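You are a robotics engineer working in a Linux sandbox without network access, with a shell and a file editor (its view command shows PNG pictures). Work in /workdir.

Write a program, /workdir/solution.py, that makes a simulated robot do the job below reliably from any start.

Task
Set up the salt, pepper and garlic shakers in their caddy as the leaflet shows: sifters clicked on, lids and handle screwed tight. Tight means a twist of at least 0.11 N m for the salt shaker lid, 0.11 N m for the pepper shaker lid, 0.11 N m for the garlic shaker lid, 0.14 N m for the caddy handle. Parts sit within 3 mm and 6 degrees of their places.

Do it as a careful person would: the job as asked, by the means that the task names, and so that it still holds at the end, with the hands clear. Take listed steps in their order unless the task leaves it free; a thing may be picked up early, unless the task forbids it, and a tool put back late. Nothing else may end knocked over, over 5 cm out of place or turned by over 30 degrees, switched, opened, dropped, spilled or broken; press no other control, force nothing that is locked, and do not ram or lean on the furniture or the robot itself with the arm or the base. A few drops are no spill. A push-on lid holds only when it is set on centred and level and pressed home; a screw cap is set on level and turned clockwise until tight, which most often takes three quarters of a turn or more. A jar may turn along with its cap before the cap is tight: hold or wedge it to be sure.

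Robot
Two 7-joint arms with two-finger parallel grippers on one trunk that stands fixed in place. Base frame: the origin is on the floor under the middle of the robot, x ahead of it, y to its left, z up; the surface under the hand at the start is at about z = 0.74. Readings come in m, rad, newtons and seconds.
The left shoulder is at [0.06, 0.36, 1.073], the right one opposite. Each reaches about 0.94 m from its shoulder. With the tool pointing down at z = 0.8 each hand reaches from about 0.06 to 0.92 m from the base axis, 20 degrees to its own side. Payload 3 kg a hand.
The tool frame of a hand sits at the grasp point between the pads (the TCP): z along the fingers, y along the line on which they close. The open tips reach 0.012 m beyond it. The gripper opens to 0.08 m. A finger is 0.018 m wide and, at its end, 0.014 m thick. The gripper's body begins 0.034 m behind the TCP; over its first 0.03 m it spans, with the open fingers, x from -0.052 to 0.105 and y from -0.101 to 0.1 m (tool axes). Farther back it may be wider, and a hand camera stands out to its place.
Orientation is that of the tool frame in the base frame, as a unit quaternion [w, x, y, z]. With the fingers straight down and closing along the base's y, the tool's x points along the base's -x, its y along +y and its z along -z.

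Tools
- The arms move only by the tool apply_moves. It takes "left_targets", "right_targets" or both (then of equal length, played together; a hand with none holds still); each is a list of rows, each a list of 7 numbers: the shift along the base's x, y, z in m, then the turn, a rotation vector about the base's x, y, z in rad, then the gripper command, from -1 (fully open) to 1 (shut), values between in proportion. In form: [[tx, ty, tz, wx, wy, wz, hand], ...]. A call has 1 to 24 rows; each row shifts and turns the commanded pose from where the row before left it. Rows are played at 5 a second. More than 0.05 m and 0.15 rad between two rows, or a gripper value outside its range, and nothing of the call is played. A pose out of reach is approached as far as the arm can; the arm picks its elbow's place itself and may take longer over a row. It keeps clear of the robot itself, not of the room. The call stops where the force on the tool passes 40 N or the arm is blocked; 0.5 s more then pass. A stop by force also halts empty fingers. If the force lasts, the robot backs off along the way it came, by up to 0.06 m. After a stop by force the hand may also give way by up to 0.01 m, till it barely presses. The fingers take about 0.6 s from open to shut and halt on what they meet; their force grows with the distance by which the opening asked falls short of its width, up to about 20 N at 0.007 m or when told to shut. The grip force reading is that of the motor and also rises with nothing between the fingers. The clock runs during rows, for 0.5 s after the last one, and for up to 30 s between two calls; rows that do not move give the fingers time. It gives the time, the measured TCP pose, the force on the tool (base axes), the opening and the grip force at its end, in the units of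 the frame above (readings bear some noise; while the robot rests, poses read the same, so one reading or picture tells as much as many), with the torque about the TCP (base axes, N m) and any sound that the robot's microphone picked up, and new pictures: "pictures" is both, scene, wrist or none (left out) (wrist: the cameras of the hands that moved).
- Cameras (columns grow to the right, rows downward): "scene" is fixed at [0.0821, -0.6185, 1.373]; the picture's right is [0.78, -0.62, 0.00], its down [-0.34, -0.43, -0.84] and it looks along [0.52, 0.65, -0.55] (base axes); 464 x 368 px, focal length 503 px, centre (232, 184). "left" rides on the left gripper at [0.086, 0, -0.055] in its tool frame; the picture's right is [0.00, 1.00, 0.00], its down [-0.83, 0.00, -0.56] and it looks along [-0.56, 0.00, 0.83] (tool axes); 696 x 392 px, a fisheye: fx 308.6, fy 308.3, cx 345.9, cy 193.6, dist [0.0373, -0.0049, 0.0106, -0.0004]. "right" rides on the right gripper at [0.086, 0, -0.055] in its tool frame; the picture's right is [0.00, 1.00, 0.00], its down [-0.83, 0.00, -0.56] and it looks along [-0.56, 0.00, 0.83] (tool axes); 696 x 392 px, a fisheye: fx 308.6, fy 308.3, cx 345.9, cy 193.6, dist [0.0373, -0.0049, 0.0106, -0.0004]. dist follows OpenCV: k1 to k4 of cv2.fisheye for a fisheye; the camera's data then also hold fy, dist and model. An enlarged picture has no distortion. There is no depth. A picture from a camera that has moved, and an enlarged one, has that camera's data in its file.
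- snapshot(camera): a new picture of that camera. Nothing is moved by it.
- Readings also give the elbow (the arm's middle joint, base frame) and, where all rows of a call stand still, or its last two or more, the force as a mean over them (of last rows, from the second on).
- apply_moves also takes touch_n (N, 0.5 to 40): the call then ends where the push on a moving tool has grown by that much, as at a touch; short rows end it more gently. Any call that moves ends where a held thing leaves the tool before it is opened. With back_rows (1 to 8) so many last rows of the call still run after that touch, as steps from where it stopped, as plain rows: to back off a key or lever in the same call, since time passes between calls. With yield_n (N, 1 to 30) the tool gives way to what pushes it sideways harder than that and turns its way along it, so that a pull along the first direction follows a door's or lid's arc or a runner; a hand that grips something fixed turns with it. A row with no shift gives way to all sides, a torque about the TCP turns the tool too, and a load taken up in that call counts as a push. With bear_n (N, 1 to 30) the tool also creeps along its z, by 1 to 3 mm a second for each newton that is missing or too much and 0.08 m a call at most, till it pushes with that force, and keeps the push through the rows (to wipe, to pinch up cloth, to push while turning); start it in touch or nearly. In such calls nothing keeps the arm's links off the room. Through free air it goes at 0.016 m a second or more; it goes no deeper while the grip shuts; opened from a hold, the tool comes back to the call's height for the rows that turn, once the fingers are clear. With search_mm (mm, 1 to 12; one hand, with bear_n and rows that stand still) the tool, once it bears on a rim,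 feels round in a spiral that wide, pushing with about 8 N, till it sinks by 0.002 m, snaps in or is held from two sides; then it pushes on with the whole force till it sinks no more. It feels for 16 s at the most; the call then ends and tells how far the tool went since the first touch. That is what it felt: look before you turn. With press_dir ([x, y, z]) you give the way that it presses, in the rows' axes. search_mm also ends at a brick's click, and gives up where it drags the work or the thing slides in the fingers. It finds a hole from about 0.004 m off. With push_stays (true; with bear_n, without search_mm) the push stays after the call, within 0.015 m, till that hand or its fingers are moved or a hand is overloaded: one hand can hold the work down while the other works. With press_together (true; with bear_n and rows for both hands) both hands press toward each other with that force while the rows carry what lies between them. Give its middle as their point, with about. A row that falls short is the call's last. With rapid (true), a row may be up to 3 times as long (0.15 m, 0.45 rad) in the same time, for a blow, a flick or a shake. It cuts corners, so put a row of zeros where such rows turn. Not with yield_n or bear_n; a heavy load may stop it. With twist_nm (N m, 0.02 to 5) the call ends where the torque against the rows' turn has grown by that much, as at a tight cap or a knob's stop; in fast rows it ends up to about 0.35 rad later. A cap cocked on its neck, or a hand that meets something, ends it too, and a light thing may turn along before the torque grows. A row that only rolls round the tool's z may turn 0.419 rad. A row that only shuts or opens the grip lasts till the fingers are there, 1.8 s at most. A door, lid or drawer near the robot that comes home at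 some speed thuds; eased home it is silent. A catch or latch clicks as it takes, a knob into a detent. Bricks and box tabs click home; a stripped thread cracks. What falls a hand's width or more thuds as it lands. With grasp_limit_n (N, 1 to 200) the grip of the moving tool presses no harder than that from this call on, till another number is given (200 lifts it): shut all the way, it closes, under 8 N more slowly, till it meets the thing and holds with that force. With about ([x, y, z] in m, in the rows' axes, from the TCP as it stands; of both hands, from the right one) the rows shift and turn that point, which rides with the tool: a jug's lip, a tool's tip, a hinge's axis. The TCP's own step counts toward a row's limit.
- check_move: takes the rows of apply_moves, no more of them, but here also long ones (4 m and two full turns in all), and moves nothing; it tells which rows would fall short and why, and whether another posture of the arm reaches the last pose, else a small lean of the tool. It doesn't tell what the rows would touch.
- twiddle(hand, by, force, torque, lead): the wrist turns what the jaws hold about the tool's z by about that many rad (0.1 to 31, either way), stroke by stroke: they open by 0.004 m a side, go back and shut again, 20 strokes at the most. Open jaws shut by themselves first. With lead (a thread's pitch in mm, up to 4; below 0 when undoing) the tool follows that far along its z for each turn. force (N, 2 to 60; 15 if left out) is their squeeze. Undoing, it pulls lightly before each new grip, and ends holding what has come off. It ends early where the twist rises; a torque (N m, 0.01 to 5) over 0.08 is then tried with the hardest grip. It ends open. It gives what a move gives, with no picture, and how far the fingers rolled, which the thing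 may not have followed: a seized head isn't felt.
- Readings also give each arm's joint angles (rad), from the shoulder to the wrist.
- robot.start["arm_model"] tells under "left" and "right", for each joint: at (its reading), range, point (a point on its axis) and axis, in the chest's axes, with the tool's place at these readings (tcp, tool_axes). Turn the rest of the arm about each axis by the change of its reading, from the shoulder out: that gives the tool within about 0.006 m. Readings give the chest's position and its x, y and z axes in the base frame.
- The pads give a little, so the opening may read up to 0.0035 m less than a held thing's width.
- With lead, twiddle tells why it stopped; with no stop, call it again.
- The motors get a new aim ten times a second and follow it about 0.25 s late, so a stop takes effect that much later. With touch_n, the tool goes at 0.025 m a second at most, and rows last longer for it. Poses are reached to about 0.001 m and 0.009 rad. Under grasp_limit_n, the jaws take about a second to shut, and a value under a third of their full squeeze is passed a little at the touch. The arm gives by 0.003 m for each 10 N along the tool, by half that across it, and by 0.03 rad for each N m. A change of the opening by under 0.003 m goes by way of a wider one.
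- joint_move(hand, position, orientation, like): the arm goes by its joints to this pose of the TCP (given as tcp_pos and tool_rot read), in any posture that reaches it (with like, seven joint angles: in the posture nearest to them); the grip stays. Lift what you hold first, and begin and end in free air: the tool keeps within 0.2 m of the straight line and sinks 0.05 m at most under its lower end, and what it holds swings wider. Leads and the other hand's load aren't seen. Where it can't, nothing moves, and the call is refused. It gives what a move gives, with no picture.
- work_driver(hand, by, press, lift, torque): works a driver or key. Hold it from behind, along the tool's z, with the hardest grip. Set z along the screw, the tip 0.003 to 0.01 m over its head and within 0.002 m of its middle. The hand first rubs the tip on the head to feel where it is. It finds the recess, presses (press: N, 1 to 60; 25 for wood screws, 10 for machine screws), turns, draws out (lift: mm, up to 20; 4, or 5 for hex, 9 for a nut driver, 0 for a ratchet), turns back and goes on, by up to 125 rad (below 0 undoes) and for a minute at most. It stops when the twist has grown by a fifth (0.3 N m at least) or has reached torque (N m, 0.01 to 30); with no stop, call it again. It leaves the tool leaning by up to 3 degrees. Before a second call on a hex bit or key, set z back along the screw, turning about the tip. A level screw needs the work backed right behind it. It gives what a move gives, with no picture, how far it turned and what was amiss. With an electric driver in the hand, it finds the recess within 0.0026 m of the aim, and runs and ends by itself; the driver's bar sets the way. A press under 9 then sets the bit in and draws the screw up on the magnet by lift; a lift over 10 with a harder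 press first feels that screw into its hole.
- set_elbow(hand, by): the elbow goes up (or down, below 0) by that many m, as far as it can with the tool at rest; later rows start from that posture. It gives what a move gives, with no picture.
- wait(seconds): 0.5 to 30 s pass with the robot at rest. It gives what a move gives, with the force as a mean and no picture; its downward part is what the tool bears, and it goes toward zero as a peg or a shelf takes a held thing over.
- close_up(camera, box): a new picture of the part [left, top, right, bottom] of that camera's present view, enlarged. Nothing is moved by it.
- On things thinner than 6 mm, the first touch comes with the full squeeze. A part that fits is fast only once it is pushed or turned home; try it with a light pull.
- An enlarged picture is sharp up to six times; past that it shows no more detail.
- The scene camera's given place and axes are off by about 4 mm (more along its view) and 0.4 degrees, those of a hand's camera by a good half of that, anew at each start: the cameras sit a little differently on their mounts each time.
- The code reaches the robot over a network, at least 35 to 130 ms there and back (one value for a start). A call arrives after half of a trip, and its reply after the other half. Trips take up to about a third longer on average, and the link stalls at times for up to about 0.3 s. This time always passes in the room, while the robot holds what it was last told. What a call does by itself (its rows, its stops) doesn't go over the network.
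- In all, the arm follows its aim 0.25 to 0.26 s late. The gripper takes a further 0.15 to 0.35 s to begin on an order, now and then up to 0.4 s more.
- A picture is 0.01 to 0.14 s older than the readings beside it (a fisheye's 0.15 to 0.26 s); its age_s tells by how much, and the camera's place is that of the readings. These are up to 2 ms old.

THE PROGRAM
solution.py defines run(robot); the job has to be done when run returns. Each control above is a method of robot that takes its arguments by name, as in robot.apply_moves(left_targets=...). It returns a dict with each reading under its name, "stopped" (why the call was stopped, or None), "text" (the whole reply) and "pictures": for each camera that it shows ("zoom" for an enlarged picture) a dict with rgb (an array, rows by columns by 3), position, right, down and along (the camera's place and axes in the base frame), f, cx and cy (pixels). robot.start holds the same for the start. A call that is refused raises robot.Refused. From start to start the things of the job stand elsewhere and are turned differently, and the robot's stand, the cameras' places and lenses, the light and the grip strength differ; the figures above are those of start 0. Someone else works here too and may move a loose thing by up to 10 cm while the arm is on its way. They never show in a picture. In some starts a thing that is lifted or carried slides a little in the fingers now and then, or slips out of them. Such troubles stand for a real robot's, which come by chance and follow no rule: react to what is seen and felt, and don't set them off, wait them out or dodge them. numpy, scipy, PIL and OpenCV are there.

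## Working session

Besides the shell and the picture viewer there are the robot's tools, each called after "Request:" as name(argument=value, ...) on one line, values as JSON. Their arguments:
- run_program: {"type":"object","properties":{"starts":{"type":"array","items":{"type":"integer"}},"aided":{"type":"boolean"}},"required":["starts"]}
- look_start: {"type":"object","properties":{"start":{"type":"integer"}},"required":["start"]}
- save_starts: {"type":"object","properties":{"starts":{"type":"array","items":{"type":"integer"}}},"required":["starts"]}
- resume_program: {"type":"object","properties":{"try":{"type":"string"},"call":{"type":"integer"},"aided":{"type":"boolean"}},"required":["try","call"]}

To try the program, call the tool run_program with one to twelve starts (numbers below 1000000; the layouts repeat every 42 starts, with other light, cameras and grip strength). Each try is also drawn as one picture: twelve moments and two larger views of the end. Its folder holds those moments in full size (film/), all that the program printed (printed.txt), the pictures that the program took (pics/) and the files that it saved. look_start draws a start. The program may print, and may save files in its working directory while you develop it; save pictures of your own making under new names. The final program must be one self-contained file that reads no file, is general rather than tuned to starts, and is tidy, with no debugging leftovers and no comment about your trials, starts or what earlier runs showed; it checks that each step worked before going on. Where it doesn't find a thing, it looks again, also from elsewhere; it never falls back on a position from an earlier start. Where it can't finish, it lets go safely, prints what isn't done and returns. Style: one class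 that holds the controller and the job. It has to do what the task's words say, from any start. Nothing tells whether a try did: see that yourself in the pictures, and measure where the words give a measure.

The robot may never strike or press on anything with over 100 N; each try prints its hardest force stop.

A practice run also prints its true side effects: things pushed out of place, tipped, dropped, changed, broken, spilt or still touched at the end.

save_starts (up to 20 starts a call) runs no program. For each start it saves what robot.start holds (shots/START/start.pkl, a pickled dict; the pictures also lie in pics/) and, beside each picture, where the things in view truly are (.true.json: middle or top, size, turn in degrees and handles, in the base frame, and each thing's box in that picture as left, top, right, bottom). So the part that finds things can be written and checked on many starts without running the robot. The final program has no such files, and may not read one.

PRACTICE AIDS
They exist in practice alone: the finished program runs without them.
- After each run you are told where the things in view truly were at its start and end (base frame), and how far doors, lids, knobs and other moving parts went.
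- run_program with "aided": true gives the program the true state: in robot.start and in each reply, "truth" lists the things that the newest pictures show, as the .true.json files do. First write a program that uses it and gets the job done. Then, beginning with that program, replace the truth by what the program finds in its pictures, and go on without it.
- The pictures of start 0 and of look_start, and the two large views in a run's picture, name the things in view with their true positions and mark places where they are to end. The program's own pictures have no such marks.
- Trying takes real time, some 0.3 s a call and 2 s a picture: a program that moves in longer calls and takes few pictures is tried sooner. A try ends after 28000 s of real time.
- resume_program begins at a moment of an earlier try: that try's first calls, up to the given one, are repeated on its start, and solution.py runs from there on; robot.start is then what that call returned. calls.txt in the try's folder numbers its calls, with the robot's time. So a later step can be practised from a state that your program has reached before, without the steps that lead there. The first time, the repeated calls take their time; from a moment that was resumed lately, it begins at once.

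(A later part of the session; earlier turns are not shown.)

```bash
cd /workdir && sed -n 421,840p src/p5*; cat dev/trace.py
```

```text
            cost += 3 * (part.kind == 'jar' and not facing_quarters(local(pose, eye), 0.15))
        return cost

    @staticmethod
    def jaws(part):
        return WIDTH[part.kind] + 0.009

    def best_release(self, hand, part, grasp, goals):
        """The cost and the tool pose for putting a part down at the best of goals, with this grasp."""
        options = [(extra + self.cost(hand, [pose @ grasp], self.jaws(part), room), pose @ grasp)
                   for extra, room, poses in goals for pose in poses]
        return min(options, key=first, default=(np.inf, None))

    def seat_goals(self, part):
        seat = self.seat(part)
        return [(0, self.room(part, seat[:3, 3]), spins(part.kind, seat))]

    def free_spots(self, part, radius):
        """A few places on the bare table, far from other things and near the caddy."""
        spots = box(np.arange(380, 760, 20), np.arange(-460, 461, 20), [TABLE / MM])
        bare = cv2.distanceTransform((self.cloth <= TABLE).astype('u1'), cv2.DIST_L2, 3) * CELL
        free = np.minimum(gaps(solids(self.slabs + self.around(part)), spots + UP * 0.004).min(1),
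                          bare[tuple(cells(spots).T)])
        merit = free.clip(0, 0.1) - 0.1 * np.linalg.norm(spots - self.caddy.pose[:3, 3], axis=1)
        chosen = []
        for k in np.argsort(-merit):
            if free[k] > radius and all(np.linalg.norm(spots[k] - spot) > 0.09 for spot in chosen):
                chosen.append(spots[k])
        return chosen[:5]

    def standing_goals(self, part):
        return [(0, self.room(part, spot), spins('lid', frame(position=spot))[::3])
                for spot in self.free_spots(part, 0.045)]

    def lying_goals(self, part):
        """Places to lay a part down at, each with the cost of the grasp that would stand it up there."""
        goals = []
        lying = frame(turn([0, np.pi / 2, 0]))
        for spot in self.free_spots(part, HEIGHT[part.kind] / 2 + 0.015):
            room = self.room(part, spot)
            room.hiding = self.hiding(part)
            for heading in np.arange(8) * np.pi / 4:
                pose = frame(turn(UP * heading)) @ lying
                pose = resting(part.kind, through(pose, UP * HEIGHT[part.kind] / 2, spot))
                extra = min(self.grasp_cost(hand, part, option, grasps(part.kind, -0.8)[0][0], room)
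                            for hand in SIDE for option in spins('jar', pose))
                goals += [(extra, room, spins('jar', pose))] * bool(extra < 8)
        return goals

    def plan(self, part, aside=False):
        """The best hand and grasp for a loose part, and the route: the method that gives its goals."""
        part.pose = squared(part.kind, part.pose)
        room = self.room(part, middle(part.kind, part.pose))
        room.hiding = self.hiding(part)
        leans = sorted(np.radians(np.arange(-172.5, 181, 7.5)), key=abs)
        askew = lambda lean, weight: (0.5 + weight * min(lean ** 2, 1)) * (lean != 0)
        routes, seating = [], 0
        if not aside:
            seats = self.seat_goals(part)
            seating = min(askew(lean, 14) + self.best_release(hand, part, grasps(part.kind, lean)[0][0], seats)[0]
                          for lean in leans[:7] for hand in SIDE)
            routes.append((0, 14, self.seat_goals))
        routes.append((seating + 2.5, 1, self.standing_goals))
        if abs(part.pose[2, 2]) < 0.7:
            routes.append((seating + 7, 1, self.lying_goals))

        @cache
        def picks(hand, lean):
            options = [sorted(((extra + self.grasp_cost(hand, part, part.pose, spin @ grasp, room), spin @ grasp)
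                               for spin in spins(part.kind, np.eye(4))), key=first)
                       for grasp, extra in grasps(part.kind, lean)]
            return [option[0] for option in options]

        best = SimpleNamespace(cost=50, hand=None)
        for detour, weight, route in routes:
            goals = route(part) if detour < best.cost else []
            for lean, hand in product(leans if goals else [], SIDE):
                bias = detour + askew(lean, weight)
                for cost, grasp in picks(hand, lean) if bias < best.cost else []:
                    if bias + cost < best.cost:
                        cost += bias + self.best_release(hand, part, grasp, goals)[0]
                        if cost < best.cost:
                            best = SimpleNamespace(cost=cost, hand=hand, grasp=grasp, route=route)
        return best

    def in_the_way(self, part, cost):
        """The loose part, if there is one, without which this one would cost far less to take to its seat."""
        ends = np.array([middle(part.kind, part.pose), self.seat(part)[:3, 3]])
        gains = [(6, None)]
        for other in self.parts[1:]:
            if other is part or other.mounted or other.lost:
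                continue
            if np.linalg.norm(ends - middle(other.kind, other.pose), axis=1).min() < 0.16:
                pose, other.pose = other.pose, None
                gain = cost - self.plan(part).cost
                other.pose = pose
                gains.append((gain - self.plan(other, aside=True).cost if gain > 6 else 0, other))
        return max(gains, key=first)[1]

    def soon_barred(self):
        """A far part, if there is one, that would be much harder to take with the shakers in the caddy."""
        jars = self.stages[0]
        poses = [jar.pose for jar in jars]
        for part in self.parts[4:]:
            if part.lost or min(stretch(hand, tool(part.pose[:3, 3])) for hand in SIDE) < REACH:
                continue
            now = self.plan(part, aside=True).cost
            for jar in jars:
                jar.pose = moved(self.seat(jar), UP * 0.011)
            later = self.plan(part, aside=True).cost
            for jar, pose in zip(jars, poses):
                jar.pose = pose
            if later > now + 3:
                return part
        return None

    def plan_fastening(self, part, pose):
        """The best hand and grasp for a part on its seat: upright, or leaning if it is too far for that."""
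        room = self.room(part, middle(part.kind, part.pose))
        for lean in np.radians([0, 12, 17, 22, 27, 32]):
            sweep = np.array([-0.5, 0, 0.5]) * STROKE if lean and part.kind in THREAD else [0]
            worst = lambda hand, grasp: max(
                self.cost(hand, [pose @ frame(turn(UP * angle)) @ grasp], self.jaws(part), room) for angle in sweep)
            options = [spin @ grasps(part.kind, lean)[0][0] for spin in spins(part.kind, np.eye(4))]
            cost, hand, grasp = min(((worst(hand, grasp), hand, grasp) for hand in SIDE for grasp in options), key=first)
            if cost < 30:
                return hand, grasp
        raise RuntimeError(f'the {part.name} is out of reach')

    # ------------------------------------------------------------ steps

    def approach(self, part, plan, aside):
        """Brings the best hand just above a loose part and measures it. Returns the plan as it is then."""
        views = []
        for _ in range(5):
            hand = plan.hand
            if hand is None:
                part.lost = True
                raise RuntimeError(f'there is no way to grasp the {part.name}')
            self.grip[hand] = self.jaws(part)
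            self.come_over(hand, backed(part.pose @ plan.grasp, 0.07))
            before = middle(part.kind, part.pose)
            self.glance(hand)
            views.append(self.close_view(hand, part))
            self.inspect(hand, part, views[-1:])
            if np.linalg.norm(middle(part.kind, part.pose) - before) > 0.005:
                del views[:-1]
            elif views[1:]:
                self.inspect(hand, part, views)
            plan = self.plan(part, aside)
            if plan.hand != hand:
                continue
            tcp = part.pose @ plan.grasp
            over = raised(backed(tcp, 0.07), self.tcp(hand)[2, 3])
            if within(self.tcp(hand), over, 0.025, 0.28):
                self.go(hand, over, backed(tcp, 0.07), rest=2)
                views.append(self.close_view(hand, part))
                self.inspect(hand, part, views)
                if within(part.pose @ plan.grasp, tcp, 0.005, 0.1):
                    return plan
                plan = self.plan(part, aside)
        raise RuntimeError(f'the {part.name} looks different from each side')

    def pick(self, hand, part, grasp):
        tcp, room = part.pose @ grasp, self.room(part, middle(part.kind, part.pose))
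        self.grip[hand] = min(self.jaws(part) - np.array([0, 0.004]),
                              key=lambda opening: self.crowding(hand, [tcp], opening, room))
        self.reach_for(hand, part, tcp)
        self.set_grip(hand, SHUT)
        tcp = self.tcp(hand)
        if not 0.012 < self.opening(hand) < WIDTH[part.kind] + 0.003:
            self.shunned.append((hand, tcp))
            raise RuntimeError(f'the fingers did not close on the {part.name}')
        taken = np.linalg.inv(tcp) @ part.pose
        self.held = SimpleNamespace(hand=hand, part=part, taken=taken, pose=taken, width=self.opening(hand), origin=tcp)
        self.go(hand, moved(tcp, UP * 0.03), step=0.015)

    def reach_for(self, hand, part, tcp):
        """Slides the open fingers along a part until they are at tcp."""
        for way in ([backed(tcp, 0.06), backed(tcp, 0.008)], [tcp]):
            stopped = self.move({hand: way}, touch_n=5)
            if stopped and differ(self.tcp(hand), tcp)[0] > 0.003:
                self.shunned.append((hand, tcp))
                raise RuntimeError(f'the fingers met something beside the {part.name}')

    def put(self, route):
        """Takes the held part to the best of its goals and lets it go there."""
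        hand, part = self.held.hand, self.held.part
        seating = route == self.seat_goals
        release = None
        for _ in range(8):
            if release is None:
                cost, release = self.best_release(hand, part, np.linalg.inv(self.held.pose), route(part))
                if cost > 30:
                    raise RuntimeError(f'there is no room to put the {part.name} down')
                goal = release @ self.held.pose
                self.come_over(hand, release)
            self.glance(hand)
            seen = self.measure_held()
            if not seen and route != self.lying_goals:
                raise RuntimeError(f'the {part.name} cannot be made out in the fingers')
            if seating:
                self.measure(hand, part.base)
                goal = self.seat(part) if part.kind in PROFILE else spun_like(part.kind, self.seat(part), goal)
            if part.kind in PROFILE:
                goal = spun_like(part.kind, goal, release @ self.held.pose)
            corrected = goal @ np.linalg.inv(self.held.pose)
            if not within(corrected, release, 0.012, 0.2):
                release = None
            elif self.lower(hand, part, corrected, OVERLAP[part.kind] * seating) or not seen:
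                self.let_go()
                return
            else:
                self.go(hand, raised(self.tcp(hand), self.cruising(hand, corrected)), rest=2)
        raise RuntimeError(f'the {part.name} does not go into its place')

    def lower(self, hand, part, release, overlap):
        """Lowers the held part, and again a little aside if it meets a rim. Tells whether it came all the way."""
        short = lambda: self.tcp(hand)[2, 3] - release[2, 3]
        self.go(hand, raised(release, self.tcp(hand)[2, 3]), moved(release, UP * (overlap + 0.018)), step=0.03)
        for aside in (0, *ring(5)[[0, 2, 4, 1, 3]] * 1.2 * MM):
            above = lambda height: moved(release, aside + UP * height)
            if not self.move({hand: [above(overlap + 0.005)]}, touch_n=4):
                self.move({hand: [above(overlap + 0.003), above(-0.004)]}, touch_n=3.5)
            if short() < overlap - 0.001 and not self.snapped and (short() > 0.003 or part.kind == 'sifter'):
                self.move({hand: [above(-0.004)]}, touch_n=10 if part.kind == 'sifter' else 6)
            if short() < 0.003 or self.snapped:
                return True
            if not overlap or abs(short() - overlap) > 0.004:
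                break
            self.go(hand, moved(self.tcp(hand), UP * 0.005))
        return False

    def let_go(self):
        """Opens the fingers as far as there is room, so that nothing clings to them, and rises."""
        hand, part = self.held.hand, self.held.part
        room = self.room(part, middle(part.kind, part.pose))
        self.held = None
        self.set_grip(hand, min(np.arange(self.jaws(part), OPEN + MM, 0.004).clip(0, OPEN),
                                key=lambda opening: self.crowding(hand, [self.tcp(hand)], opening, room) - 250 * opening))
        self.rise(hand)

    def rise(self, hand):
        tcp = self.tcp(hand)
        self.move({hand: [raised(moved(tcp, UP * 0.055), self.cruising(hand, tcp))]}, step=0.025, rest=2)

    def check_seated(self, hand, part):
        """Looks at a part that has been put on its base, and notes whether it sits there."""
        self.measure(hand, *[part.base] * (part.base is not self.caddy), part)
        self.note_seated(part)

    def carry(self, part):
        """Takes a loose part to its seat or to a better place to grasp it at, or first moves another."""
        plan = self.plan(part)
        other = self.soon_barred() if part.kind == 'jar' else None
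        if not other and plan.cost > 14:
            other = self.in_the_way(part, plan.cost)
        if other:
            part, plan = other, self.plan(other, aside=True)
        plan = self.approach(part, plan, bool(other))
        self.note_seated(part)
        if part.mounted:
            self.rise(plan.hand)
            return
        self.pick(plan.hand, part, plan.grasp)
        self.put(plan.route)
        if plan.route == self.seat_goals:
            self.check_seated(plan.hand, part)

    def fasten(self, part):
        """Clicks a sifter on, or screws a lid or the handle tight, once it sits on its base."""
        travel = THREAD[part.kind].travel if part.kind in THREAD else 0
        sunk = UP * np.clip(self.misfit(part)[1], -travel, 0)
        hand, grasp = self.plan_fastening(part, moved(self.seat(part), sunk))
        like = self.seat(part)
        tcp = lambda: moved(spun_like(part.kind, self.seat(part), like), sunk) @ grasp
        self.grip[hand] = self.jaws(part) if travel else 0.01
        self.come_over(hand, backed(tcp(), 0.06))
        self.glance(hand)
        self.measure(hand, part.base)
        if travel:
            self.reach_for(hand, part, tcp())
            done = (self.twiddle if leaning(tcp()) < 0.1 else self.stroke)(hand, part, tcp())
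        else:
            done = self.press(hand, moved(tcp(), UP * (HEIGHT[part.kind] - 0.002)))
        self.rise(hand)
        part.pose = moved(self.seat(part), UP * -travel / 2)
        self.check_seated(hand, part)
        part.fast = done and part.mounted and (self.snapped and not travel or self.misfit(part)[1] < 0.001 - travel * 0.7)

    def press(self, hand, tcp):
        """Pushes down with the fingertips, which are to meet a sifter's top at tcp."""
        self.go(hand, raised(tcp, self.tcp(hand)[2, 3]), moved(tcp, UP * 0.01))
        self.move({hand: [moved(tcp, UP * -0.008)]}, touch_n=12)
        if not self.snapped:
            self.move({hand: [moved(self.tcp(hand), UP * -0.005)]}, touch_n=12)
        return True

    def twiddle(self, hand, part, _):
        """Turns a thread with the upright hand. Tells whether it has become tight."""
        thread = THREAD[part.kind]
        for _ in range(3):
            reply = self.note(self.robot.twiddle(hand=hand, by=12, force=15, torque=thread.torque, lead=thread.lead))
            if reply['stopped']:
                break
        self.grip[hand] = self.opening(hand)
        return 'torque asked for' in (reply['stopped'] or '')

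    def stroke(self, hand, part, tcp):
        """Turns a thread with a leaning hand, which swings about the part's axis. Tells whether it has become tight."""
        thread = THREAD[part.kind]
        sink = UP * -thread.lead * MM / (2 * np.pi)
        at = lambda angle: turned(tcp, -UP * (angle - STROKE / 2), tcp[:3, 3])
        angle, halts = STROKE / 2, 0
        for _ in range(30):
            self.go(hand, *[at(a) for a in np.linspace(angle, 0, 9)[1:]])
            self.set_grip(hand, SHUT, thread.squeeze)
            way = [moved(at(a), sink * a) for a in np.linspace(0, STROKE, 17)[1:]]
            stopped = self.move({hand: way}, twist_nm=thread.torque)
            angle = differ(self.tcp(hand), at(0))[1]
            self.set_grip(hand, self.jaws(part) + 0.004)
            halts = halts + 1 if stopped and (angle < 0.4 or not halts) else 0
            if halts == 2:
                return True
            tcp = moved(tcp, sink * angle)
        return False

    def look_down_on(self, part):
        """Brings the nearer hand's camera to bear on a part's place. Returns that hand."""
        x, y, _ = middle(part.kind, part.pose)
        hand = 'left' if y > 0 else 'right'
        self.grip[hand] = OPEN
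        self.come_over(hand, tool((np.clip(x - 0.04, 0.35, 0.72), y, TABLE + 0.24)))
        return hand

    def look_for(self, part):
        """Looks for a part about its last place, then on its seat, and then from all round."""
        part.searches += 1
        if part.pose is not None and part.searches % 2:
            self.glance(self.look_down_on(part))
        if part.lost and part.base:
            part.pose = self.seat(part)
            with suppress(RuntimeError):
                hand = self.look_down_on(part)
                self.inspect(hand, part, [self.close_view(hand, part)])
        for lookouts in LOOKOUTS[::1 if part.searches < 4 else -1]:
            if part.lost:
                self.survey(lookouts)
        if part.lost:
            raise RuntimeError(f'the {part.name} is nowhere to be seen')

    def put_back(self):
        """Stands the held part on the table, or else lowers it where it was taken from."""
        try:
            self.rise(self.held.hand)
            self.put(self.standing_goals)
        except RuntimeError:
            if self.held:
                hand, part, origin = self.held.hand, self.held.part, self.held.origin
                self.move({hand: [*self.way_to(hand, origin), moved(origin, UP * 0.04)]})
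                self.move({hand: [moved(origin, UP * -0.005)]}, touch_n=3)
                self.let_go()
                part.lost = True

    def withdraw(self):
        """After a setback: puts down what is held and takes the hands up."""
        while self.held:
            with suppress(RuntimeError):
                self.put_back()
        for hand in SIDE:
            tcp = self.tcp(hand)
            if self.grip[hand] == SHUT:
                self.set_grip(hand, min(self.opening(hand) + 0.012, OPEN))
            if tcp[2, 3] < self.cruising(hand, tcp) - 0.005:
                self.move({hand: [backed(tcp, 0.04)]}, step=0.02)
                self.rise(hand)

    def pending(self):
        """The parts that are not yet fast, in the leaflet's order. Of a kind, the one for a far pocket is first."""
        order = -1 if self.caddy.pose is not None and self.caddy.pose[0, 0] > 0.5 else 1
        return [part for stage in self.stages for part in stage[::order] if not part.fast]

    def advance(self, part):
        """Takes the next step with a part."""
        self.snapped = False
        for thing in self.parts:
            if thing.lost and (thing is self.caddy or thing is part or thing.searches < 2):
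                self.look_for(thing)
        if not part.mounted:
            self.note_seated(part)
        if not part.fast:
            (self.fasten if part.mounted else self.carry)(part)

    def run(self):
        self.survey(LOOKOUTS[0])
        trouble = None
        while self.pending() and self.pending()[0].tries < 14:
            part = self.pending()[0]
            part.tries += 1
            try:
                self.advance(part)
            except (RuntimeError, self.robot.Refused) as setback:
                trouble = setback
                self.withdraw()
        for hand in SIDE:
            self.park(hand)
        if self.pending():
            print(f"Not done: {', '.join(part.name for part in self.pending())}. Last setback: {trouble}.")
        else:
            print('The shakers are in the caddy, the sifters are on, and the lids and the handle are tight.')


def run(robot):
    Job(robot).run()


# ======== development trace (not part of the final program)
import pickle, time, traceback
np.set_printoptions(precision=4, suppress=True, linewidth=250)
_F = open('log.txt', 'w'); _T = {}; _V = []; _N = [0]; _J = [None]; _E = dict(left=0, right=0)
def _p(*a): print(*a, file=_F, flush=True)
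def _mm(v): return '(' + ' '.join('%.1f' % (x * 1e3) for x in v) + ')'
class _Robot:
    def __init__(s, r):
        s._r = r; s.start = r.start; s.Refused = r.Refused; s.t = r.start['time_s']
        for t in r.start.get('truth') or []: _T[t['name']] = t
    def __getattr__(s, n):
        def call(**k):
            r = getattr(s._r, n)(**k); _N[0] += 1
            for t in r.get('truth') or []:
                o = _T.get(t['name']); j = _J[0]
                if o and 'centre' in o and np.linalg.norm(np.subtract(o['centre'], t['centre'])) > .006 and j and getattr(j, 'cur', '') != t['name']:
                    _p(f"** #{_N[0]} moved {t['name']} {o['centre']} -> {t['centre']} tilt {o.get('tilt')}->{t.get('tilt')} (last seen #{o.get('call')})")
                _T[t['name']] = dict(t, call=_N[0])
            s.t = r.get('time_s', s.t)
            for h in SIDE:
                if h + '_elbow' in r: _E[h] = max(_E[h], abs(r[h + '_elbow'][1]))
            ex = [l[:90] for l in r['text'].split('\n') if l.startswith(('heard', 'fingers rolled', 'strokes'))] + [l[:200] for l in r['text'].split('\n') if 'short by' in l or 'as far as' in l]
            if n not in ('snapshot', 'close_up'):
                hs = [k['hand']] if 'hand' in k else [h for h in SIDE if h + '_targets' in k]
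                if r['stopped'] or ex or 'touch_n' in k or 'twist_nm' in k or n != 'apply_moves':
                    h = (hs + ['right'])[0]; _p(f"   #{_N[0]} [{s.t:.0f}] {n[:7]} {h} p{r[h+'_tcp_pos']} F{r[h+'_force']} M{r[h+'_ft_torque']} w{r[h+'_opening']}", (r['stopped'] or '').split(';')[0][:130].replace('the force on the tool changed by as much as was asked', 'touch'), *ex)
            return r
        return call
def _err(part):
    t = _T.get({'caddy': 'iron caddy'}.get(part.name, part.name))
    if part.pose is None: return 'none'
    out = f"at{_mm(middle(part.kind, part.pose))} t{np.degrees(tilt(part.pose)):.1f}"
    if t and t.get('call', 0) >= _N[0] - 2: out += f" ERR{_mm(middle(part.kind, part.pose) - t['centre'])} tt{t['tilt']} ty{t['yaw']}"
    return out
_last = []
_fit0 = fit
def fit(*a, **k):
    r = _fit0(*a, **k); _last.append(r[1]); return r
def _wrap(name, after=None, before=None):
    f = getattr(Job, name)
    def g(s, *a, **k):
        if before: _p(f"#{_N[0]} [{s.robot.t:.0f}] {name}", before(s, *a))
        t0 = time.process_time(); n0 = len(_last)
        try: r = f(s, *a, **k)
        except RuntimeError as e:
            if not getattr(e, 'seen', 0): e.seen = 1; _p(f"!! #{_N[0]} [{s.robot.t:.0f}] {name}: {e}", 'best %.2f' % max(_last[n0:] + [0]))
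            raise
        if after:
            o = after(s, r, *a)
            if o: _p(f"  #{_N[0]} {name}", o, 's%.2f' % max(_last[n0:]) if _last[n0:] else '', '%.1fs' % (time.process_time() - t0) if time.process_time() - t0 > 1 else '')
        return r
    setattr(Job, name, g)
def _plan(s, r, part, *a):
    if r.hand is None: return 'NONE'
    c = r.cost; r = (r.hand, r.grasp, r.route); T = part.pose @ r[1]
    return f"{part.name} c{c:.1f} {r[0]} {r[2].__name__} h{r[1][2,3]*1e3:.1f} lam{np.degrees(np.arctan2(-r[1][2,0], -r[1][2,2])):.0f} lean{np.degrees(leaning(T)):.0f} tw{twist(r[0],T):.2f} st{stretch(r[0],T):.3f}"
_wrap('advance', before=lambda s, p: setattr(s, 'cur', p.name) or '======== ' + p.name)
_wrap('approach', before=lambda s, p, *a: setattr(s, 'cur', p.name) or p.name)
_wrap('survey', after=lambda s, r, l: '\n' + '\n'.join(f"      {p.name} {'LOST' if p.lost else ''} {_err(p)}" for p in s.parts if not p.mounted))
_wrap('plan', after=_plan)
_wrap('in_the_way', after=lambda s, r, p, c: f'-> {r and r.name}')
_wrap('soon_barred', after=lambda s, r: r and r.name)
_wrap('inspect', after=lambda s, r, h, p, v: _err(p))
_wrap('refit', after=lambda s, r, p, v: f'{r} {p.name} {_err(p)}')
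_wrap('plan_fastening', after=lambda s, r, p, P: f"{r[0]} lean{np.degrees(leaning(P@r[1])):.0f} tw{twist(r[0],P@r[1]):.2f} st{stretch(r[0],P@r[1]):.3f}")
_wrap('measure_held', after=lambda s, r: f"{r} {_err(s.held.part)} tcp-in-part{_mm(np.linalg.inv(s.held.pose)[:3,3])} axis{s.held.pose[:3,2]}")
_wrap('check_seated', after=lambda s, r, h, p: f"{_err(p)} misfit{_mm(s.misfit(p)[:2])} {p.mounted}")
_wrap('lower', after=lambda s, r, h, p, rel, o: f"{r} off{_mm(s.tcp(h)[:3,3]-rel[:3,3])}")
_wrap('reach_for', after=lambda s, r, h, p, T: f"off{_mm(s.tcp(h)[:3,3]-T[:3,3])}")
_wrap('set_grip', after=lambda s, r, h, o, *a: f"{s.opening(h)}")
_wrap('fasten', after=lambda s, r, p: f"fast {p.fast}")
_wrap('find', after=lambda s, r, v, ps, l: len(v) == 1 and '; '.join(f"{p.name} {'LOST' if p.lost else ''} {_err(p)}" for p in ps))
for _n in ('measure', 'go', 'put', 'pick', 'look_for', 'note', 'put_back'): _wrap(_n)
_view0 = Job.view
def _view(s, hand, picture):
    v = _view0(s, hand, picture)
    _V.append(dict(call=_N[0], hand=hand, tcp=s.tcp(hand), opening=s.opening(hand), mount=s.cameras[hand].mount, gains=s.cameras[hand].gains,
                   pic={k: x for k, x in picture.items() if k != 'rgb'}, parts={p.name: p.pose for p in s.parts}, truth=dict(_T)))
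    return v
Job.view = _view
def run(robot):
    job = _J[0] = Job(_Robot(robot)); t0 = time.time()
    try:
        globals().get('experiment', Job.run)(job)
    except Exception:
        _p(traceback.format_exc()); print(traceback.format_exc()[-600:])
    _p('truth', {n: (t['centre'], t.get('tilt'), t.get('yaw')) for n, t in _T.items() if any(w in n for w in ('salt', 'pepper', 'garlic', 'caddy'))})
    _p('end', job.robot.t, 'cpu %.0f' % time.process_time(), 'wall %.0f' % (time.time() - t0), 'elbow %.2f %.2f' % tuple(_E.values()))
    pickle.dump(dict(views=_V, furniture=(job.slabs, job.rails, job.leaflet, job.cloth), cameras={h: (c.gains, c.mount) for h, c in job.cameras.items()}), open('log.pkl', 'wb'))
```

Request:
run_program(starts=[123,124,125,126,136,137,139,142,143,145,148,156], aided=true)

```text
start 123: the program ran to its end; ended at 678 s after 260 calls; force stops 0; side effects: none; picture: runs/028_start123/film.png
truly, at the start (base frame, m): iron caddy middle [0.627, 0.036, 0.762], turned -90.0 degrees; salt shaker middle [0.571, 0.304, 0.795], turned -162.0 degrees; pepper shaker middle [0.666, 0.336, 0.79], turned 113.0 degrees; garlic shaker middle [0.57, 0.192, 0.795], turned 133.0 degrees; salt sifter middle [0.634, -0.181, 0.754], turned 104.0 degrees; salt shaker lid middle [0.743, 0.002, 0.753], turned 50.0 degrees; pepper sifter middle [0.585, -0.26, 0.754], turned 39.0 degrees; pepper shaker lid middle [0.514, -0.113, 0.753], turned 93.0 degrees; garlic sifter middle [0.751, 0.079, 0.745], turned -19.0 degrees; garlic shaker lid middle [0.743, -0.104, 0.762], turned 176.0 degrees; caddy handle middle [0.887, -0.204, 0.801], turned 14.0 degrees; shaker jar board middle [0.67, 0.24, 0.759], turned -90.0 degrees; shaker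 lid board middle [0.67, -0.197, 0.759], turned -90.0 degrees; teal towel middle [0.734, 0.453, 0.765], its own corners [[0.858, 0.428, 0.744], [0.761, 0.462, 0.741], [0.608, 0.502, 0.741], [0.758, 0.528, 0.741]], 19% lying open; orange t-shirt middle [0.776, -0.433, 0.772], its own corners (two of the hem, then the upper outer ends) [[0.769, -0.354, 0.741], [0.778, -0.426, 0.741], [0.676, -0.481, 0.741], [0.851, -0.378, 0.741]], the middle of its top edge [0.752, -0.517, 0.745], 20% lying open; seasoning leaflet middle [0.939, 0.05, 0.873], turned -88.0 degrees
truly, at the end (base frame, m): iron caddy middle [0.627, 0.036, 0.762], turned -90.0 degrees; salt shaker middle [0.618, 0.109, 0.797], turned 179.0 degrees; pepper shaker middle [0.619, 0.036, 0.797], turned -1.0 degrees; garlic shaker middle [0.619, -0.035, 0.797], turned 89.0 degrees; salt shaker lid middle [0.618, 0.109, 0.836], turned -45.0 degrees; pepper shaker lid middle [0.619, 0.036, 0.836], turned -173.0 degrees; garlic sifter middle [0.619, -0.035, 0.84], turned 6.0 degrees; garlic shaker lid middle [0.619, -0.035, 0.836], turned 86.0 degrees; caddy handle middle [0.678, 0.036, 0.832], turned 18.0 degrees
The shakers are in the caddy, the sifters are on, and the lids and the handle are tight.

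start 124: the program ran to its end; ended at 700 s after 286 calls; force stops 0; side effects: none; picture: runs/028_start124/film.png
truly, at the start (base frame, m): iron caddy middle [0.68, -0.075, 0.762], turned -90.0 degrees; salt shaker middle [0.727, 0.285, 0.763], turned -98.0 degrees; pepper shaker middle [0.771, 0.083, 0.795], turned 76.0 degrees; garlic shaker middle [0.811, 0.187, 0.795], turned 38.0 degrees; salt sifter middle [0.774, -0.328, 0.754], turned -10.0 degrees; salt shaker lid middle [0.551, -0.129, 0.753], turned -121.0 degrees; pepper sifter middle [0.811, -0.149, 0.745], turned -171.0 degrees; pepper shaker lid middle [0.652, -0.386, 0.762], turned -105.0 degrees; garlic sifter middle [0.47, -0.213, 0.745], turned -147.0 degrees; garlic shaker lid middle [0.682, -0.235, 0.762], turned 5.0 degrees; caddy handle middle [0.479, -0.282, 0.801], turned 79.0 degrees; shaker jar board middle [0.72, 0.14, 0.759], turned -90.0 degrees; teal towel middle [0.784, 0.353, 0.765], its own corners [[0.908, 0.329, 0.744], [0.811, 0.362, 0.741], [0.658, 0.402, 0.741], [0.808, 0.428, 0.741]], 19% lying open; shaker lid board middle [0.731, -0.308, 0.759], turned -95.0 degrees
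truly, at the end (base frame, m): iron caddy middle [0.68, -0.075, 0.762], turned -90.0 degrees; salt shaker middle [0.672, -0.004, 0.797], turned -90.0 degrees; pepper shaker middle [0.672, -0.075, 0.797], turned 90.0 degrees; garlic shaker middle [0.671, -0.147, 0.797], turned -1.0 degrees; salt sifter middle [0.672, -0.004, 0.84], turned 121.0 degrees; salt shaker lid middle [0.672, -0.004, 0.836], turned 145.0 degrees; pepper sifter middle [0.672, -0.075, 0.84], turned 170.0 degrees; pepper shaker lid middle [0.672, -0.075, 0.836], turned 72.0 degrees; garlic sifter middle [0.671, -0.147, 0.84], turned -131.0 degrees; garlic shaker lid middle [0.671, -0.147, 0.836], turned -170.0 degrees; caddy handle middle [0.731, -0.075, 0.832], turned 78.0 degrees
The shakers are in the caddy, the sifters are on, and the lids and the handle are tight.

start 125: the program ran to its end; ended at 758 s after 303 calls; force stops 0; side effects: none; picture: runs/028_start125/film.png
truly, at the start (base frame, m): iron caddy middle [0.707, -0.014, 0.762], turned 83.0 degrees; salt shaker middle [0.833, -0.078, 0.786], turned -164.0 degrees; pepper shaker middle [0.604, 0.16, 0.795], turned -121.0 degrees; garlic shaker middle [0.57, 0.272, 0.79], turned -29.0 degrees; salt sifter middle [0.532, 0.051, 0.745], turned -5.0 degrees; salt shaker lid middle [0.524, -0.227, 0.753], turned -8.0 degrees; pepper sifter middle [0.847, 0.063, 0.745], turned -19.0 degrees; pepper shaker lid middle [0.574, -0.148, 0.758], turned 38.0 degrees; garlic sifter middle [0.529, -0.041, 0.745], turned -81.0 degrees; garlic shaker lid middle [0.784, -0.275, 0.762], turned -52.0 degrees; caddy handle middle [0.637, -0.415, 0.754], turned -177.0 degrees; shaker jar board middle [0.72, 0.19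, 0.759], turned -90.0 degrees; teal towel middle [0.785, 0.402, 0.765], its own corners [[0.908, 0.378, 0.744], [0.812, 0.412, 0.741], [0.658, 0.452, 0.741], [0.808, 0.478, 0.741]], 19% lying open; shaker lid board middle [0.72, -0.247, 0.759], turned -90.0 degrees
truly, at the end (base frame, m): iron caddy middle [0.707, -0.014, 0.762], turned 82.0 degrees; salt shaker middle [0.706, -0.086, 0.797], turned 172.0 degrees; pepper shaker middle [0.716, -0.016, 0.797], turned 173.0 degrees; garlic shaker middle [0.726, 0.055, 0.797], turned -7.0 degrees; salt sifter middle [0.706, -0.086, 0.84], turned -11.0 degrees; salt shaker lid middle [0.706, -0.086, 0.836], turned -105.0 degrees; pepper shaker lid middle [0.716, -0.016, 0.836], turned 150.0 degrees; garlic sifter middle [0.726, 0.055, 0.84], turned -75.0 degrees; garlic shaker lid middle [0.726, 0.055, 0.836], turned 134.0 degrees; caddy handle middle [0.657, -0.007, 0.832], turned -55.0 degrees
The shakers are in the caddy, the sifters are on, and the lids and the handle are tight.

start 126: the program ran to its end; ended at 782 s after 335 calls; force stops 0; side effects: none; picture: runs/028_start126/film.png
truly, at the start (base frame, m): iron caddy middle [0.63, -0.025, 0.762], turned -90.0 degrees; salt shaker middle [0.767, 0.056, 0.786], turned -171.0 degrees; pepper shaker middle [0.678, 0.327, 0.763], turned 14.0 degrees; garlic shaker middle [0.453, 0.151, 0.763], turned 89.0 degrees; salt sifter middle [0.53, -0.235, 0.752], turned -18.0 degrees; salt shaker lid middle [0.766, -0.243, 0.762], turned 113.0 degrees; pepper sifter middle [0.51, -0.074, 0.745], turned -143.0 degrees; pepper shaker lid middle [0.695, -0.256, 0.762], turned -105.0 degrees; garlic sifter middle [0.439, -0.158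, 0.745], turned 157.0 degrees; garlic shaker lid middle [0.754, -0.02, 0.753], turned 46.0 degrees; caddy handle middle [0.569, -0.336, 0.81], turned 178.0 degrees; shaker jar board middle [0.67, 0.19, 0.759], turned -90.0 degrees; shaker lid board middle [0.67, -0.247, 0.759], turned -90.0 degrees; seasoning leaflet middle [0.934, -0.067, 0.873], turned -94.0 degrees; teal towel middle [0.734, 0.403, 0.765], its own corners [[0.858, 0.378, 0.744], [0.761, 0.412, 0.741], [0.608, 0.452, 0.741], [0.758, 0.478, 0.741]], 19% lying open; orange t-shirt middle [0.776, -0.483, 0.772], its own corners (two of the hem, then the upper outer ends) [[0.769, -0.404, 0.741], [0.778, -0.476, 0.741], [0.676, -0.531, 0.741], [0.851, -0.428, 0.741]], the middle of its top edge [0.752, -0.567, 0.745], 20% lying open
truly, at the end (base frame, m): iron caddy middle [0.63, -0.025, 0.762], turned -90.0 degrees; salt shaker middle [0.622, 0.048, 0.797], turned 180.0 degrees; pepper shaker middle [0.622, -0.025, 0.797], turned -179.0 degrees; garlic shaker middle [0.621, -0.097, 0.797], turned -180.0 degrees; salt sifter middle [0.622, 0.048, 0.84], turned 76.0 degrees; salt shaker lid middle [0.622, 0.048, 0.836], turned 22.0 degrees; pepper sifter middle [0.622, -0.025, 0.84], turned -73.0 degrees; pepper shaker lid middle [0.622, -0.025, 0.836], turned -159.0 degrees; garlic sifter middle [0.621, -0.097, 0.84], turned 158.0 degrees; garlic shaker lid middle [0.621, -0.097, 0.836], turned -156.0 degrees; caddy handle middle [0.681, -0.025, 0.832], turned 178.0 degrees
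The shakers are in the caddy, the sifters are on, and the lids and the handle are tight.

start 136: the program ran to its end; ended at 719 s after 282 calls; force stops 0; side effects: none; picture: runs/028_start136/film.png
truly, at the start (base frame, m): iron caddy middle [0.582, 0.072, 0.762], turned 179.0 degrees; salt shaker middle [0.634, 0.197, 0.795], turned 45.0 degrees; pepper shaker middle [0.776, 0.074, 0.786], turned 93.0 degrees; garlic shaker middle [0.518, 0.208, 0.792], turned -142.0 degrees; salt sifter middle [0.648, -0.212, 0.754], turned 101.0 degrees; salt shaker lid middle [0.765, -0.043, 0.753], turned 161.0 degrees; pepper sifter middle [0.761, -0.303, 0.752], turned -91.0 degrees; pepper shaker lid middle [0.467, -0.127, 0.753], turned 149.0 degrees; garlic sifter middle [0.515, -0.236, 0.745], turned 109.0 degrees; garlic shaker lid middle [0.649, -0.069, 0.753], turned -24.0 degrees; caddy handle middle [0.642, -0.372, 0.754], turned -179.0 degrees; shaker jar board middle [0.67, 0.24, 0.759], turned -90.0 degrees; shaker lid board middle [0.67, -0.197, 0.759], turned -90.0 degrees; seasoning leaflet middle [0.94, 0.025, 0.873], turned -90.0 degrees; teal towel middle [0.735, 0.452, 0.765], its own corners [[0.858, 0.428, 0.744], [0.762, 0.462, 0.741], [0.608, 0.502, 0.741], [0.758, 0.528, 0.741]], 19% lying open; orange t-shirt middle [0.776, -0.433, 0.772], its own corners (two of the hem, then the upper outer ends) [[0.769, -0.354, 0.741], [0.778, -0.426, 0.741], [0.676, -0.482, 0.741], [0.851, -0.378, 0.741]], the middle of its top edge [0.751, -0.517, 0.745], 20% lying open
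truly, at the end (base frame, m): iron caddy middle [0.582, 0.072, 0.762], turned 179.0 degrees; salt shaker middle [0.653, 0.08, 0.797], turned 89.0 degrees; pepper shaker middle [0.582, 0.081, 0.797], turned 88.0 degrees; garlic shaker middle [0.51, 0.082, 0.797], turned -92.0 degrees; salt sifter middle [0.653, 0.08, 0.84], turned 97.0 degrees; salt shaker lid middle [0.653, 0.08, 0.836], turned -10.0 degrees; pepper sifter middle [0.582, 0.081, 0.84], turned 25.0 degrees; pepper shaker lid middle [0.582, 0.081, 0.836], turned -33.0 degrees; garlic sifter middle [0.51, 0.082, 0.84], turned 111.0 degrees; garlic shaker lid middle [0.51, 0.082, 0.836], turned -152.0 degrees; caddy handle middle [0.581, 0.021, 0.832], turned 64.0 degrees
The shakers are in the caddy, the sifters are on, and the lids and the handle are tight.

start 137: the program ran to its end; ended at 768 s after 286 calls; force stops 0; side effects: none; picture: runs/028_start137/film.png
truly, at the start (base frame, m): iron caddy middle [0.582, 0.092, 0.762], turned -156.0 degrees; salt shaker middle [0.827, 0.102, 0.786], turned 141.0 degrees; pepper shaker middle [0.813, 0.242, 0.795], turned 76.0 degrees; garlic shaker middle [0.69, 0.335, 0.795], turned 42.0 degrees; salt sifter middle [0.628, -0.2, 0.754], turned -170.0 degrees; salt shaker lid middle [0.808, -0.019, 0.753], turned 115.0 degrees; pepper sifter middle [0.581, -0.089, 0.753], turned -18.0 degrees; pepper shaker lid middle [0.925, -0.184, 0.753], turned -56.0 degrees; garlic sifter middle [0.564, -0.222, 0.745], turned 17.0 degrees; garlic shaker lid middle [0.646, -0.108, 0.762], turned -92.0 degrees; caddy handle middle [0.716, -0.054, 0.81], turned -127.0 degrees; shaker jar board middle [0.716, 0.289, 0.759], turned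 -94.0 degrees; shaker lid board middle [0.72, -0.147, 0.759], turned -90.0 degrees
truly, at the end (base frame, m): iron caddy middle [0.582, 0.092, 0.762], turned -156.0 degrees; salt shaker middle [0.644, 0.129, 0.797], turned 113.0 degrees; pepper shaker middle [0.579, 0.1, 0.797], turned -66.0 degrees; garlic shaker middle [0.513, 0.071, 0.797], turned 23.0 degrees; salt shaker lid middle [0.644, 0.129, 0.836], turned -62.0 degrees; pepper sifter middle [0.579, 0.1, 0.84], turned 20.0 degrees; pepper shaker lid middle [0.579, 0.1, 0.836], turned -150.0 degrees; garlic sifter middle [0.513, 0.071, 0.84], turned 29.0 degrees; garlic shaker lid middle [0.513, 0.071, 0.836], turned 81.0 degrees; caddy handle middle [0.602, 0.045, 0.832], turned -120.0 degrees
The shakers are in the caddy, the sifters are on, and the lids and the handle are tight.

start 139: the program ran to its end; ended at 621 s after 240 calls; force stops 0; side effects: none; picture: runs/028_start139/film.png
truly, at the start (base frame, m): iron caddy middle [0.63, 0.075, 0.762], turned -90.0 degrees; salt shaker middle [0.476, 0.236, 0.786], turned -123.0 degrees; pepper shaker middle [0.597, 0.374, 0.792], turned 43.0 degrees; garlic shaker middle [0.768, 0.101, 0.786], turned -112.0 degrees; salt sifter middle [0.505, 0.058, 0.745], turned 110.0 degrees; salt shaker lid middle [0.492, -0.219, 0.753], turned 62.0 degrees; pepper sifter middle [0.517, 0.124, 0.745], turned -123.0 degrees; pepper shaker lid middle [0.785, -0.169, 0.762], turned -166.0 degrees; garlic sifter middle [0.756, -0.016, 0.745], turned -168.0 degrees; garlic shaker lid middle [0.592, -0.153, 0.762], turned -113.0 degrees; caddy handle middle [0.695, -0.176, 0.81], turned 123.0 degrees; shaker lid board middle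 [0.679, -0.158, 0.759], turned -89.0 degrees; shaker jar board middle [0.675, 0.293, 0.759], turned -88.0 degrees; orange t-shirt middle [0.776, -0.383, 0.772], its own corners (two of the hem, then the upper outer ends) [[0.769, -0.304, 0.741], [0.778, -0.376, 0.741], [0.676, -0.432, 0.741], [0.851, -0.328, 0.741]], the middle of its top edge [0.751, -0.467, 0.745], 20% lying open
truly, at the end (base frame, m): iron caddy middle [0.63, 0.075, 0.762], turned -90.0 degrees; salt shaker middle [0.621, 0.148, 0.797], turned 180.0 degrees; pepper shaker middle [0.621, 0.076, 0.797], turned 0.0 degrees; garlic shaker middle [0.621, 0.003, 0.797], turned -179.0 degrees; salt sifter middle [0.621, 0.148, 0.84], turned 26.0 degrees; salt shaker lid middle [0.621, 0.148, 0.836], turned -15.0 degrees; pepper sifter middle [0.621, 0.076, 0.84], turned 154.0 degrees; pepper shaker lid middle [0.621, 0.076, 0.836], turned -78.0 degrees; garlic sifter middle [0.621, 0.003, 0.84], turned 173.0 degrees; garlic shaker lid middle [0.621, 0.003, 0.836], turned 68.0 degrees; caddy handle middle [0.681, 0.075, 0.832], turned 126.0 degrees
The shakers are in the caddy, the sifters are on, and the lids and the handle are tight.

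start 142: the program ran to its end; ended at 786 s after 285 calls; force stops 0; side effects: none; picture: runs/028_start142/film.png
truly, at the start (base frame, m): iron caddy middle [0.639, 0.041, 0.762], turned 75.0 degrees; salt shaker middle [0.751, 0.271, 0.795], turned -143.0 degrees; pepper shaker middle [0.824, 0.288, 0.795], turned 72.0 degrees; garlic shaker middle [0.796, 0.143, 0.79], turned 119.0 degrees; salt sifter middle [0.798, 0.064, 0.745], turned 75.0 degrees; salt shaker lid middle [0.888, -0.051, 0.753], turned 23.0 degrees; pepper sifter middle [0.862, 0.032, 0.745], turned -96.0 degrees; pepper shaker lid middle [0.788, -0.037, 0.753], turned -59.0 degrees; garlic sifter middle [0.81, -0.149, 0.754], turned -94.0 degrees; garlic shaker lid middle [0.714, -0.249, 0.762], turned 158.0 degrees; caddy handle middle [0.618, -0.192, 0.801], turned 130.0 degrees; shaker jar board middle [0.77, 0.24, 0.759], turned -90.0 degrees; teal towel middle [0.835, 0.452, 0.765], its own corners [[0.958, 0.428, 0.744], [0.862, 0.462, 0.741], [0.708, 0.502, 0.741], [0.858, 0.528, 0.741]], 19% lying open; shaker lid board middle [0.785, -0.209, 0.759], turned -94.0 degrees
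truly, at the end (base frame, m): iron caddy middle [0.639, 0.041, 0.762], turned 75.0 degrees; salt shaker middle [0.63, -0.031, 0.797], turned 75.0 degrees; pepper shaker middle [0.648, 0.038, 0.797], turned 74.0 degrees; garlic shaker middle [0.666, 0.107, 0.797], turned 75.0 degrees; salt sifter middle [0.63, -0.031, 0.84], turned 128.0 degrees; salt shaker lid middle [0.63, -0.031, 0.836], turned -175.0 degrees; pepper sifter middle [0.648, 0.038, 0.84], turned -118.0 degrees; pepper shaker lid middle [0.648, 0.038, 0.836], turned 144.0 degrees; garlic shaker lid middle [0.666, 0.107, 0.836], turned -28.0 degrees; caddy handle middle [0.59, 0.054, 0.832], turned 125.0 degrees
The shakers are in the caddy, the sifters are on, and the lids and the handle are tight.

start 143: the program ran to its end; ended at 722 s after 285 calls; force stops 0; side effects: none; picture: runs/028_start143/film.png
truly, at the start (base frame, m): iron caddy middle [0.683, 0.031, 0.762], turned -90.0 degrees; salt shaker middle [0.557, 0.092, 0.786], turned -171.0 degrees; pepper shaker middle [0.824, 0.022, 0.786], turned 159.0 degrees; garlic shaker middle [0.773, 0.263, 0.795], turned -96.0 degrees; salt sifter middle [0.69, -0.277, 0.754], turned -74.0 degrees; salt shaker lid middle [0.694, -0.203, 0.762], turned -19.0 degrees; pepper sifter middle [0.547, 0.003, 0.745], turned 18.0 degrees; pepper shaker lid middle [0.546, -0.151, 0.753], turned -63.0 degrees; garlic sifter middle [0.63, -0.203, 0.754], turned -76.0 degrees; garlic shaker lid middle [0.886, -0.263, 0.753], turned 41.0 degrees; caddy handle middle [0.797, -0.055, 0.801], turned 137.0 degrees; shaker lid board middle [0.72, -0.197, 0.759], turned -90.0 degrees; orange t-shirt middle [0.826, -0.433, 0.772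], its own corners (two of the hem, then the upper outer ends) [[0.819, -0.354, 0.741], [0.828, -0.426, 0.741], [0.726, -0.481, 0.741], [0.901, -0.378, 0.741]], the middle of its top edge [0.802, -0.517, 0.745], 20% lying open; shaker jar board middle [0.724, 0.232, 0.759], turned -90.0 degrees
truly, at the end (base frame, m): iron caddy middle [0.684, 0.031, 0.762], turned -89.0 degrees; salt shaker middle [0.674, 0.102, 0.797], turned -178.0 degrees; pepper shaker middle [0.676, 0.031, 0.797], turned -89.0 degrees; garlic shaker middle [0.676, -0.041, 0.797], turned -90.0 degrees; salt shaker lid middle [0.674, 0.102, 0.836], turned 156.0 degrees; pepper sifter middle [0.676, 0.031, 0.84], turned 111.0 degrees; pepper shaker lid middle [0.676, 0.031, 0.836], turned -159.0 degrees; garlic shaker lid middle [0.676, -0.041, 0.836], turned 144.0 degrees; caddy handle middle [0.735, 0.031, 0.832], turned 122.0 degrees
The shakers are in the caddy, the sifters are on, and the lids and the handle are tight.

start 145: the program ran to its end; ended at 956 s after 381 calls; force stops 0; side effects: none; picture: runs/028_start145/film.png
truly, at the start (base frame, m): iron caddy middle [0.64, 0.129, 0.762], turned 179.0 degrees; salt shaker middle [0.754, 0.383, 0.79], turned -65.0 degrees; pepper shaker middle [0.638, 0.42, 0.763], turned 21.0 degrees; garlic shaker middle [0.668, 0.265, 0.795], turned -43.0 degrees; salt sifter middle [0.799, 0.182, 0.745], turned -76.0 degrees; salt shaker lid middle [0.517, -0.114, 0.753], turned 76.0 degrees; pepper sifter middle [0.523, -0.024, 0.745], turned -26.0 degrees; pepper shaker lid middle [0.476, 0.108, 0.753], turned 72.0 degrees; garlic sifter middle [0.794, -0.012, 0.745], turned -64.0 degrees; garlic shaker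 lid middle [0.64, -0.232, 0.762], turned 5.0 degrees; caddy handle middle [0.729, 0.02, 0.801], turned 72.0 degrees; shaker lid board middle [0.68, -0.16, 0.759], turned -94.0 degrees; shaker jar board middle [0.67, 0.29, 0.759], turned -90.0 degrees; orange t-shirt middle [0.776, -0.383, 0.772], its own corners (two of the hem, then the upper outer ends) [[0.769, -0.304, 0.741], [0.778, -0.376, 0.741], [0.676, -0.431, 0.741], [0.851, -0.328, 0.741]], the middle of its top edge [0.752, -0.467, 0.745], 20% lying open
truly, at the end (base frame, m): iron caddy middle [0.64, 0.129, 0.762], turned 178.0 degrees; salt shaker middle [0.712, 0.136, 0.797], turned -92.0 degrees; pepper shaker middle [0.64, 0.138, 0.797], turned 87.0 degrees; garlic shaker middle [0.568, 0.14, 0.797], turned -3.0 degrees; salt shaker lid middle [0.712, 0.136, 0.836], turned -118.0 degrees; pepper shaker lid middle [0.64, 0.138, 0.836], turned -139.0 degrees; garlic shaker lid middle [0.568, 0.14, 0.836], turned -178.0 degrees; caddy handle middle [0.638, 0.078, 0.832], turned 71.0 degrees
The shakers are in the caddy, the sifters are on, and the lids and the handle are tight.

start 148: the program ran to its end; ended at 549 s after 159 calls; force stops 0; side effects: none; picture: runs/028_start148/film.png
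truly, at the start (base frame, m): iron caddy middle [0.68, 0.09, 0.762], turned -94.0 degrees; salt shaker middle [0.781, 0.305, 0.795], turned 128.0 degrees; pepper shaker middle [0.814, 0.156, 0.763], turned 5.0 degrees; garlic shaker middle [0.543, 0.179, 0.786], turned 174.0 degrees; salt sifter middle [0.556, -0.04, 0.745], turned -54.0 degrees; salt shaker lid middle [0.578, -0.216, 0.761], turned -175.0 degrees; pepper sifter middle [0.622, -0.158, 0.754], turned 98.0 degrees; pepper shaker lid middle [0.774, 0.102, 0.753], turned 5.0 degrees; garlic sifter middle [0.818, 0.009, 0.745], turned -125.0 degrees; garlic shaker lid middle [0.746, -0.184, 0.762], turned -122.0 degrees; caddy handle middle [0.748, -0.302, 0.801], turned -154.0 degrees; shaker jar board middle [0.726, 0.288, 0.759], turned -90.0 degrees; shaker lid board middle [0.72, -0.147, 0.759], turned -90.0 degrees; orange t-shirt middle [0.826, -0.383, 0.772], its own corners (two of the hem, then the upper outer ends) [[0.819, -0.304, 0.741], [0.828, -0.376, 0.741], [0.726, -0.431, 0.741], [0.901, -0.328, 0.741]], the middle of its top edge [0.802, -0.467, 0.745], 20% lying open; seasoning leaflet middle [0.975, 0.092, 0.873], turned -89.0 degrees; teal towel middle [0.784, 0.503, 0.765], its own corners [[0.908, 0.478, 0.744], [0.811, 0.512, 0.741], [0.658, 0.552, 0.741], [0.808, 0.578, 0.741]], 19% lying open
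truly, at the end (base frame, m): iron caddy middle [0.68, 0.09, 0.762], turned -94.0 degrees; salt shaker middle [0.675, 0.162, 0.797], turned 86.0 degrees; pepper shaker middle [0.814, 0.156, 0.763], turned 5.0 degrees; garlic shaker middle [0.543, 0.179, 0.786], turned 174.0 degrees; salt sifter middle [0.556, -0.04, 0.745], turned -54.0 degrees; salt shaker lid middle [0.578, -0.216, 0.761], turned -175.0 degrees; pepper sifter middle [0.622, -0.158, 0.754], turned 98.0 degrees; pepper shaker lid middle [0.774, 0.102, 0.753], turned 5.0 degrees; garlic sifter middle [0.818, 0.009, 0.745], turned -125.0 degrees; garlic shaker lid middle [0.746, -0.184, 0.762], turned -122.0 degrees; caddy handle middle [0.748, -0.302, 0.801], turned -154.0 degrees
Not done: pepper shaker, garlic shaker, salt sifter, pepper sifter, garlic sifter, salt shaker lid, pepper shaker lid, garlic shaker lid, caddy handle. Last setback: there is no way to grasp the pepper shaker.

start 156: the program ran to its end; ended at 736 s after 297 calls; force stops 0; side effects: none; picture: runs/028_start156/film.png
truly, at the start (base frame, m): iron caddy middle [0.63, 0.125, 0.762], turned -90.0 degrees; salt shaker middle [0.584, 0.251, 0.79], turned -84.0 degrees; pepper shaker middle [0.633, 0.472, 0.763], turned 176.0 degrees; garlic shaker middle [0.443, 0.327, 0.786], turned -52.0 degrees; salt sifter middle [0.65, -0.195, 0.754], turned -162.0 degrees; salt shaker lid middle [0.72, -0.042, 0.762], turned 91.0 degrees; pepper sifter middle [0.776, 0.148, 0.745], turned -34.0 degrees; pepper shaker lid middle [0.558, -0.052, 0.762], turned -4.0 degrees; garlic sifter middle [0.632, -0.11, 0.754], turned 129.0 degrees; garlic shaker lid middle [0.759, 0.061, 0.753], turned -86.0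 degrees; caddy handle middle [0.486, -0.105, 0.801], turned -166.0 degrees; shaker lid board middle [0.67, -0.097, 0.759], turned -90.0 degrees; shaker jar board middle [0.67, 0.34, 0.759], turned -90.0 degrees; orange t-shirt middle [0.776, -0.333, 0.772], its own corners (two of the hem, then the upper outer ends) [[0.769, -0.254, 0.741], [0.778, -0.326, 0.741], [0.676, -0.382, 0.741], [0.851, -0.278, 0.741]], the middle of its top edge [0.751, -0.417, 0.745], 20% lying open; teal towel middle [0.735, 0.552, 0.765], its own corners [[0.858, 0.528, 0.744], [0.762, 0.562, 0.741], [0.608, 0.602, 0.741], [0.758, 0.628, 0.741]], 19% lying open; seasoning leaflet middle [0.94, 0.125, 0.873], turned -90.0 degrees
truly, at the end (base frame, m): iron caddy middle [0.63, 0.125, 0.762], turned -90.0 degrees; salt shaker middle [0.622, 0.198, 0.797], turned -90.0 degrees; pepper shaker middle [0.621, 0.125, 0.797], turned -1.0 degrees; garlic shaker middle [0.621, 0.052, 0.797], turned -90.0 degrees; salt shaker lid middle [0.622, 0.198, 0.836], turned -92.0 degrees; pepper shaker lid middle [0.621, 0.125, 0.836], turned -113.0 degrees; garlic shaker lid middle [0.621, 0.052, 0.836], turned 74.0 degrees; caddy handle middle [0.681, 0.125, 0.832], turned -155.0 degrees; shaker jar board middle [0.67, 0.34, 0.759], turned -90.0 degrees
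The shakers are in the caddy, the sifters are on, and the lids and the handle are tight.
```

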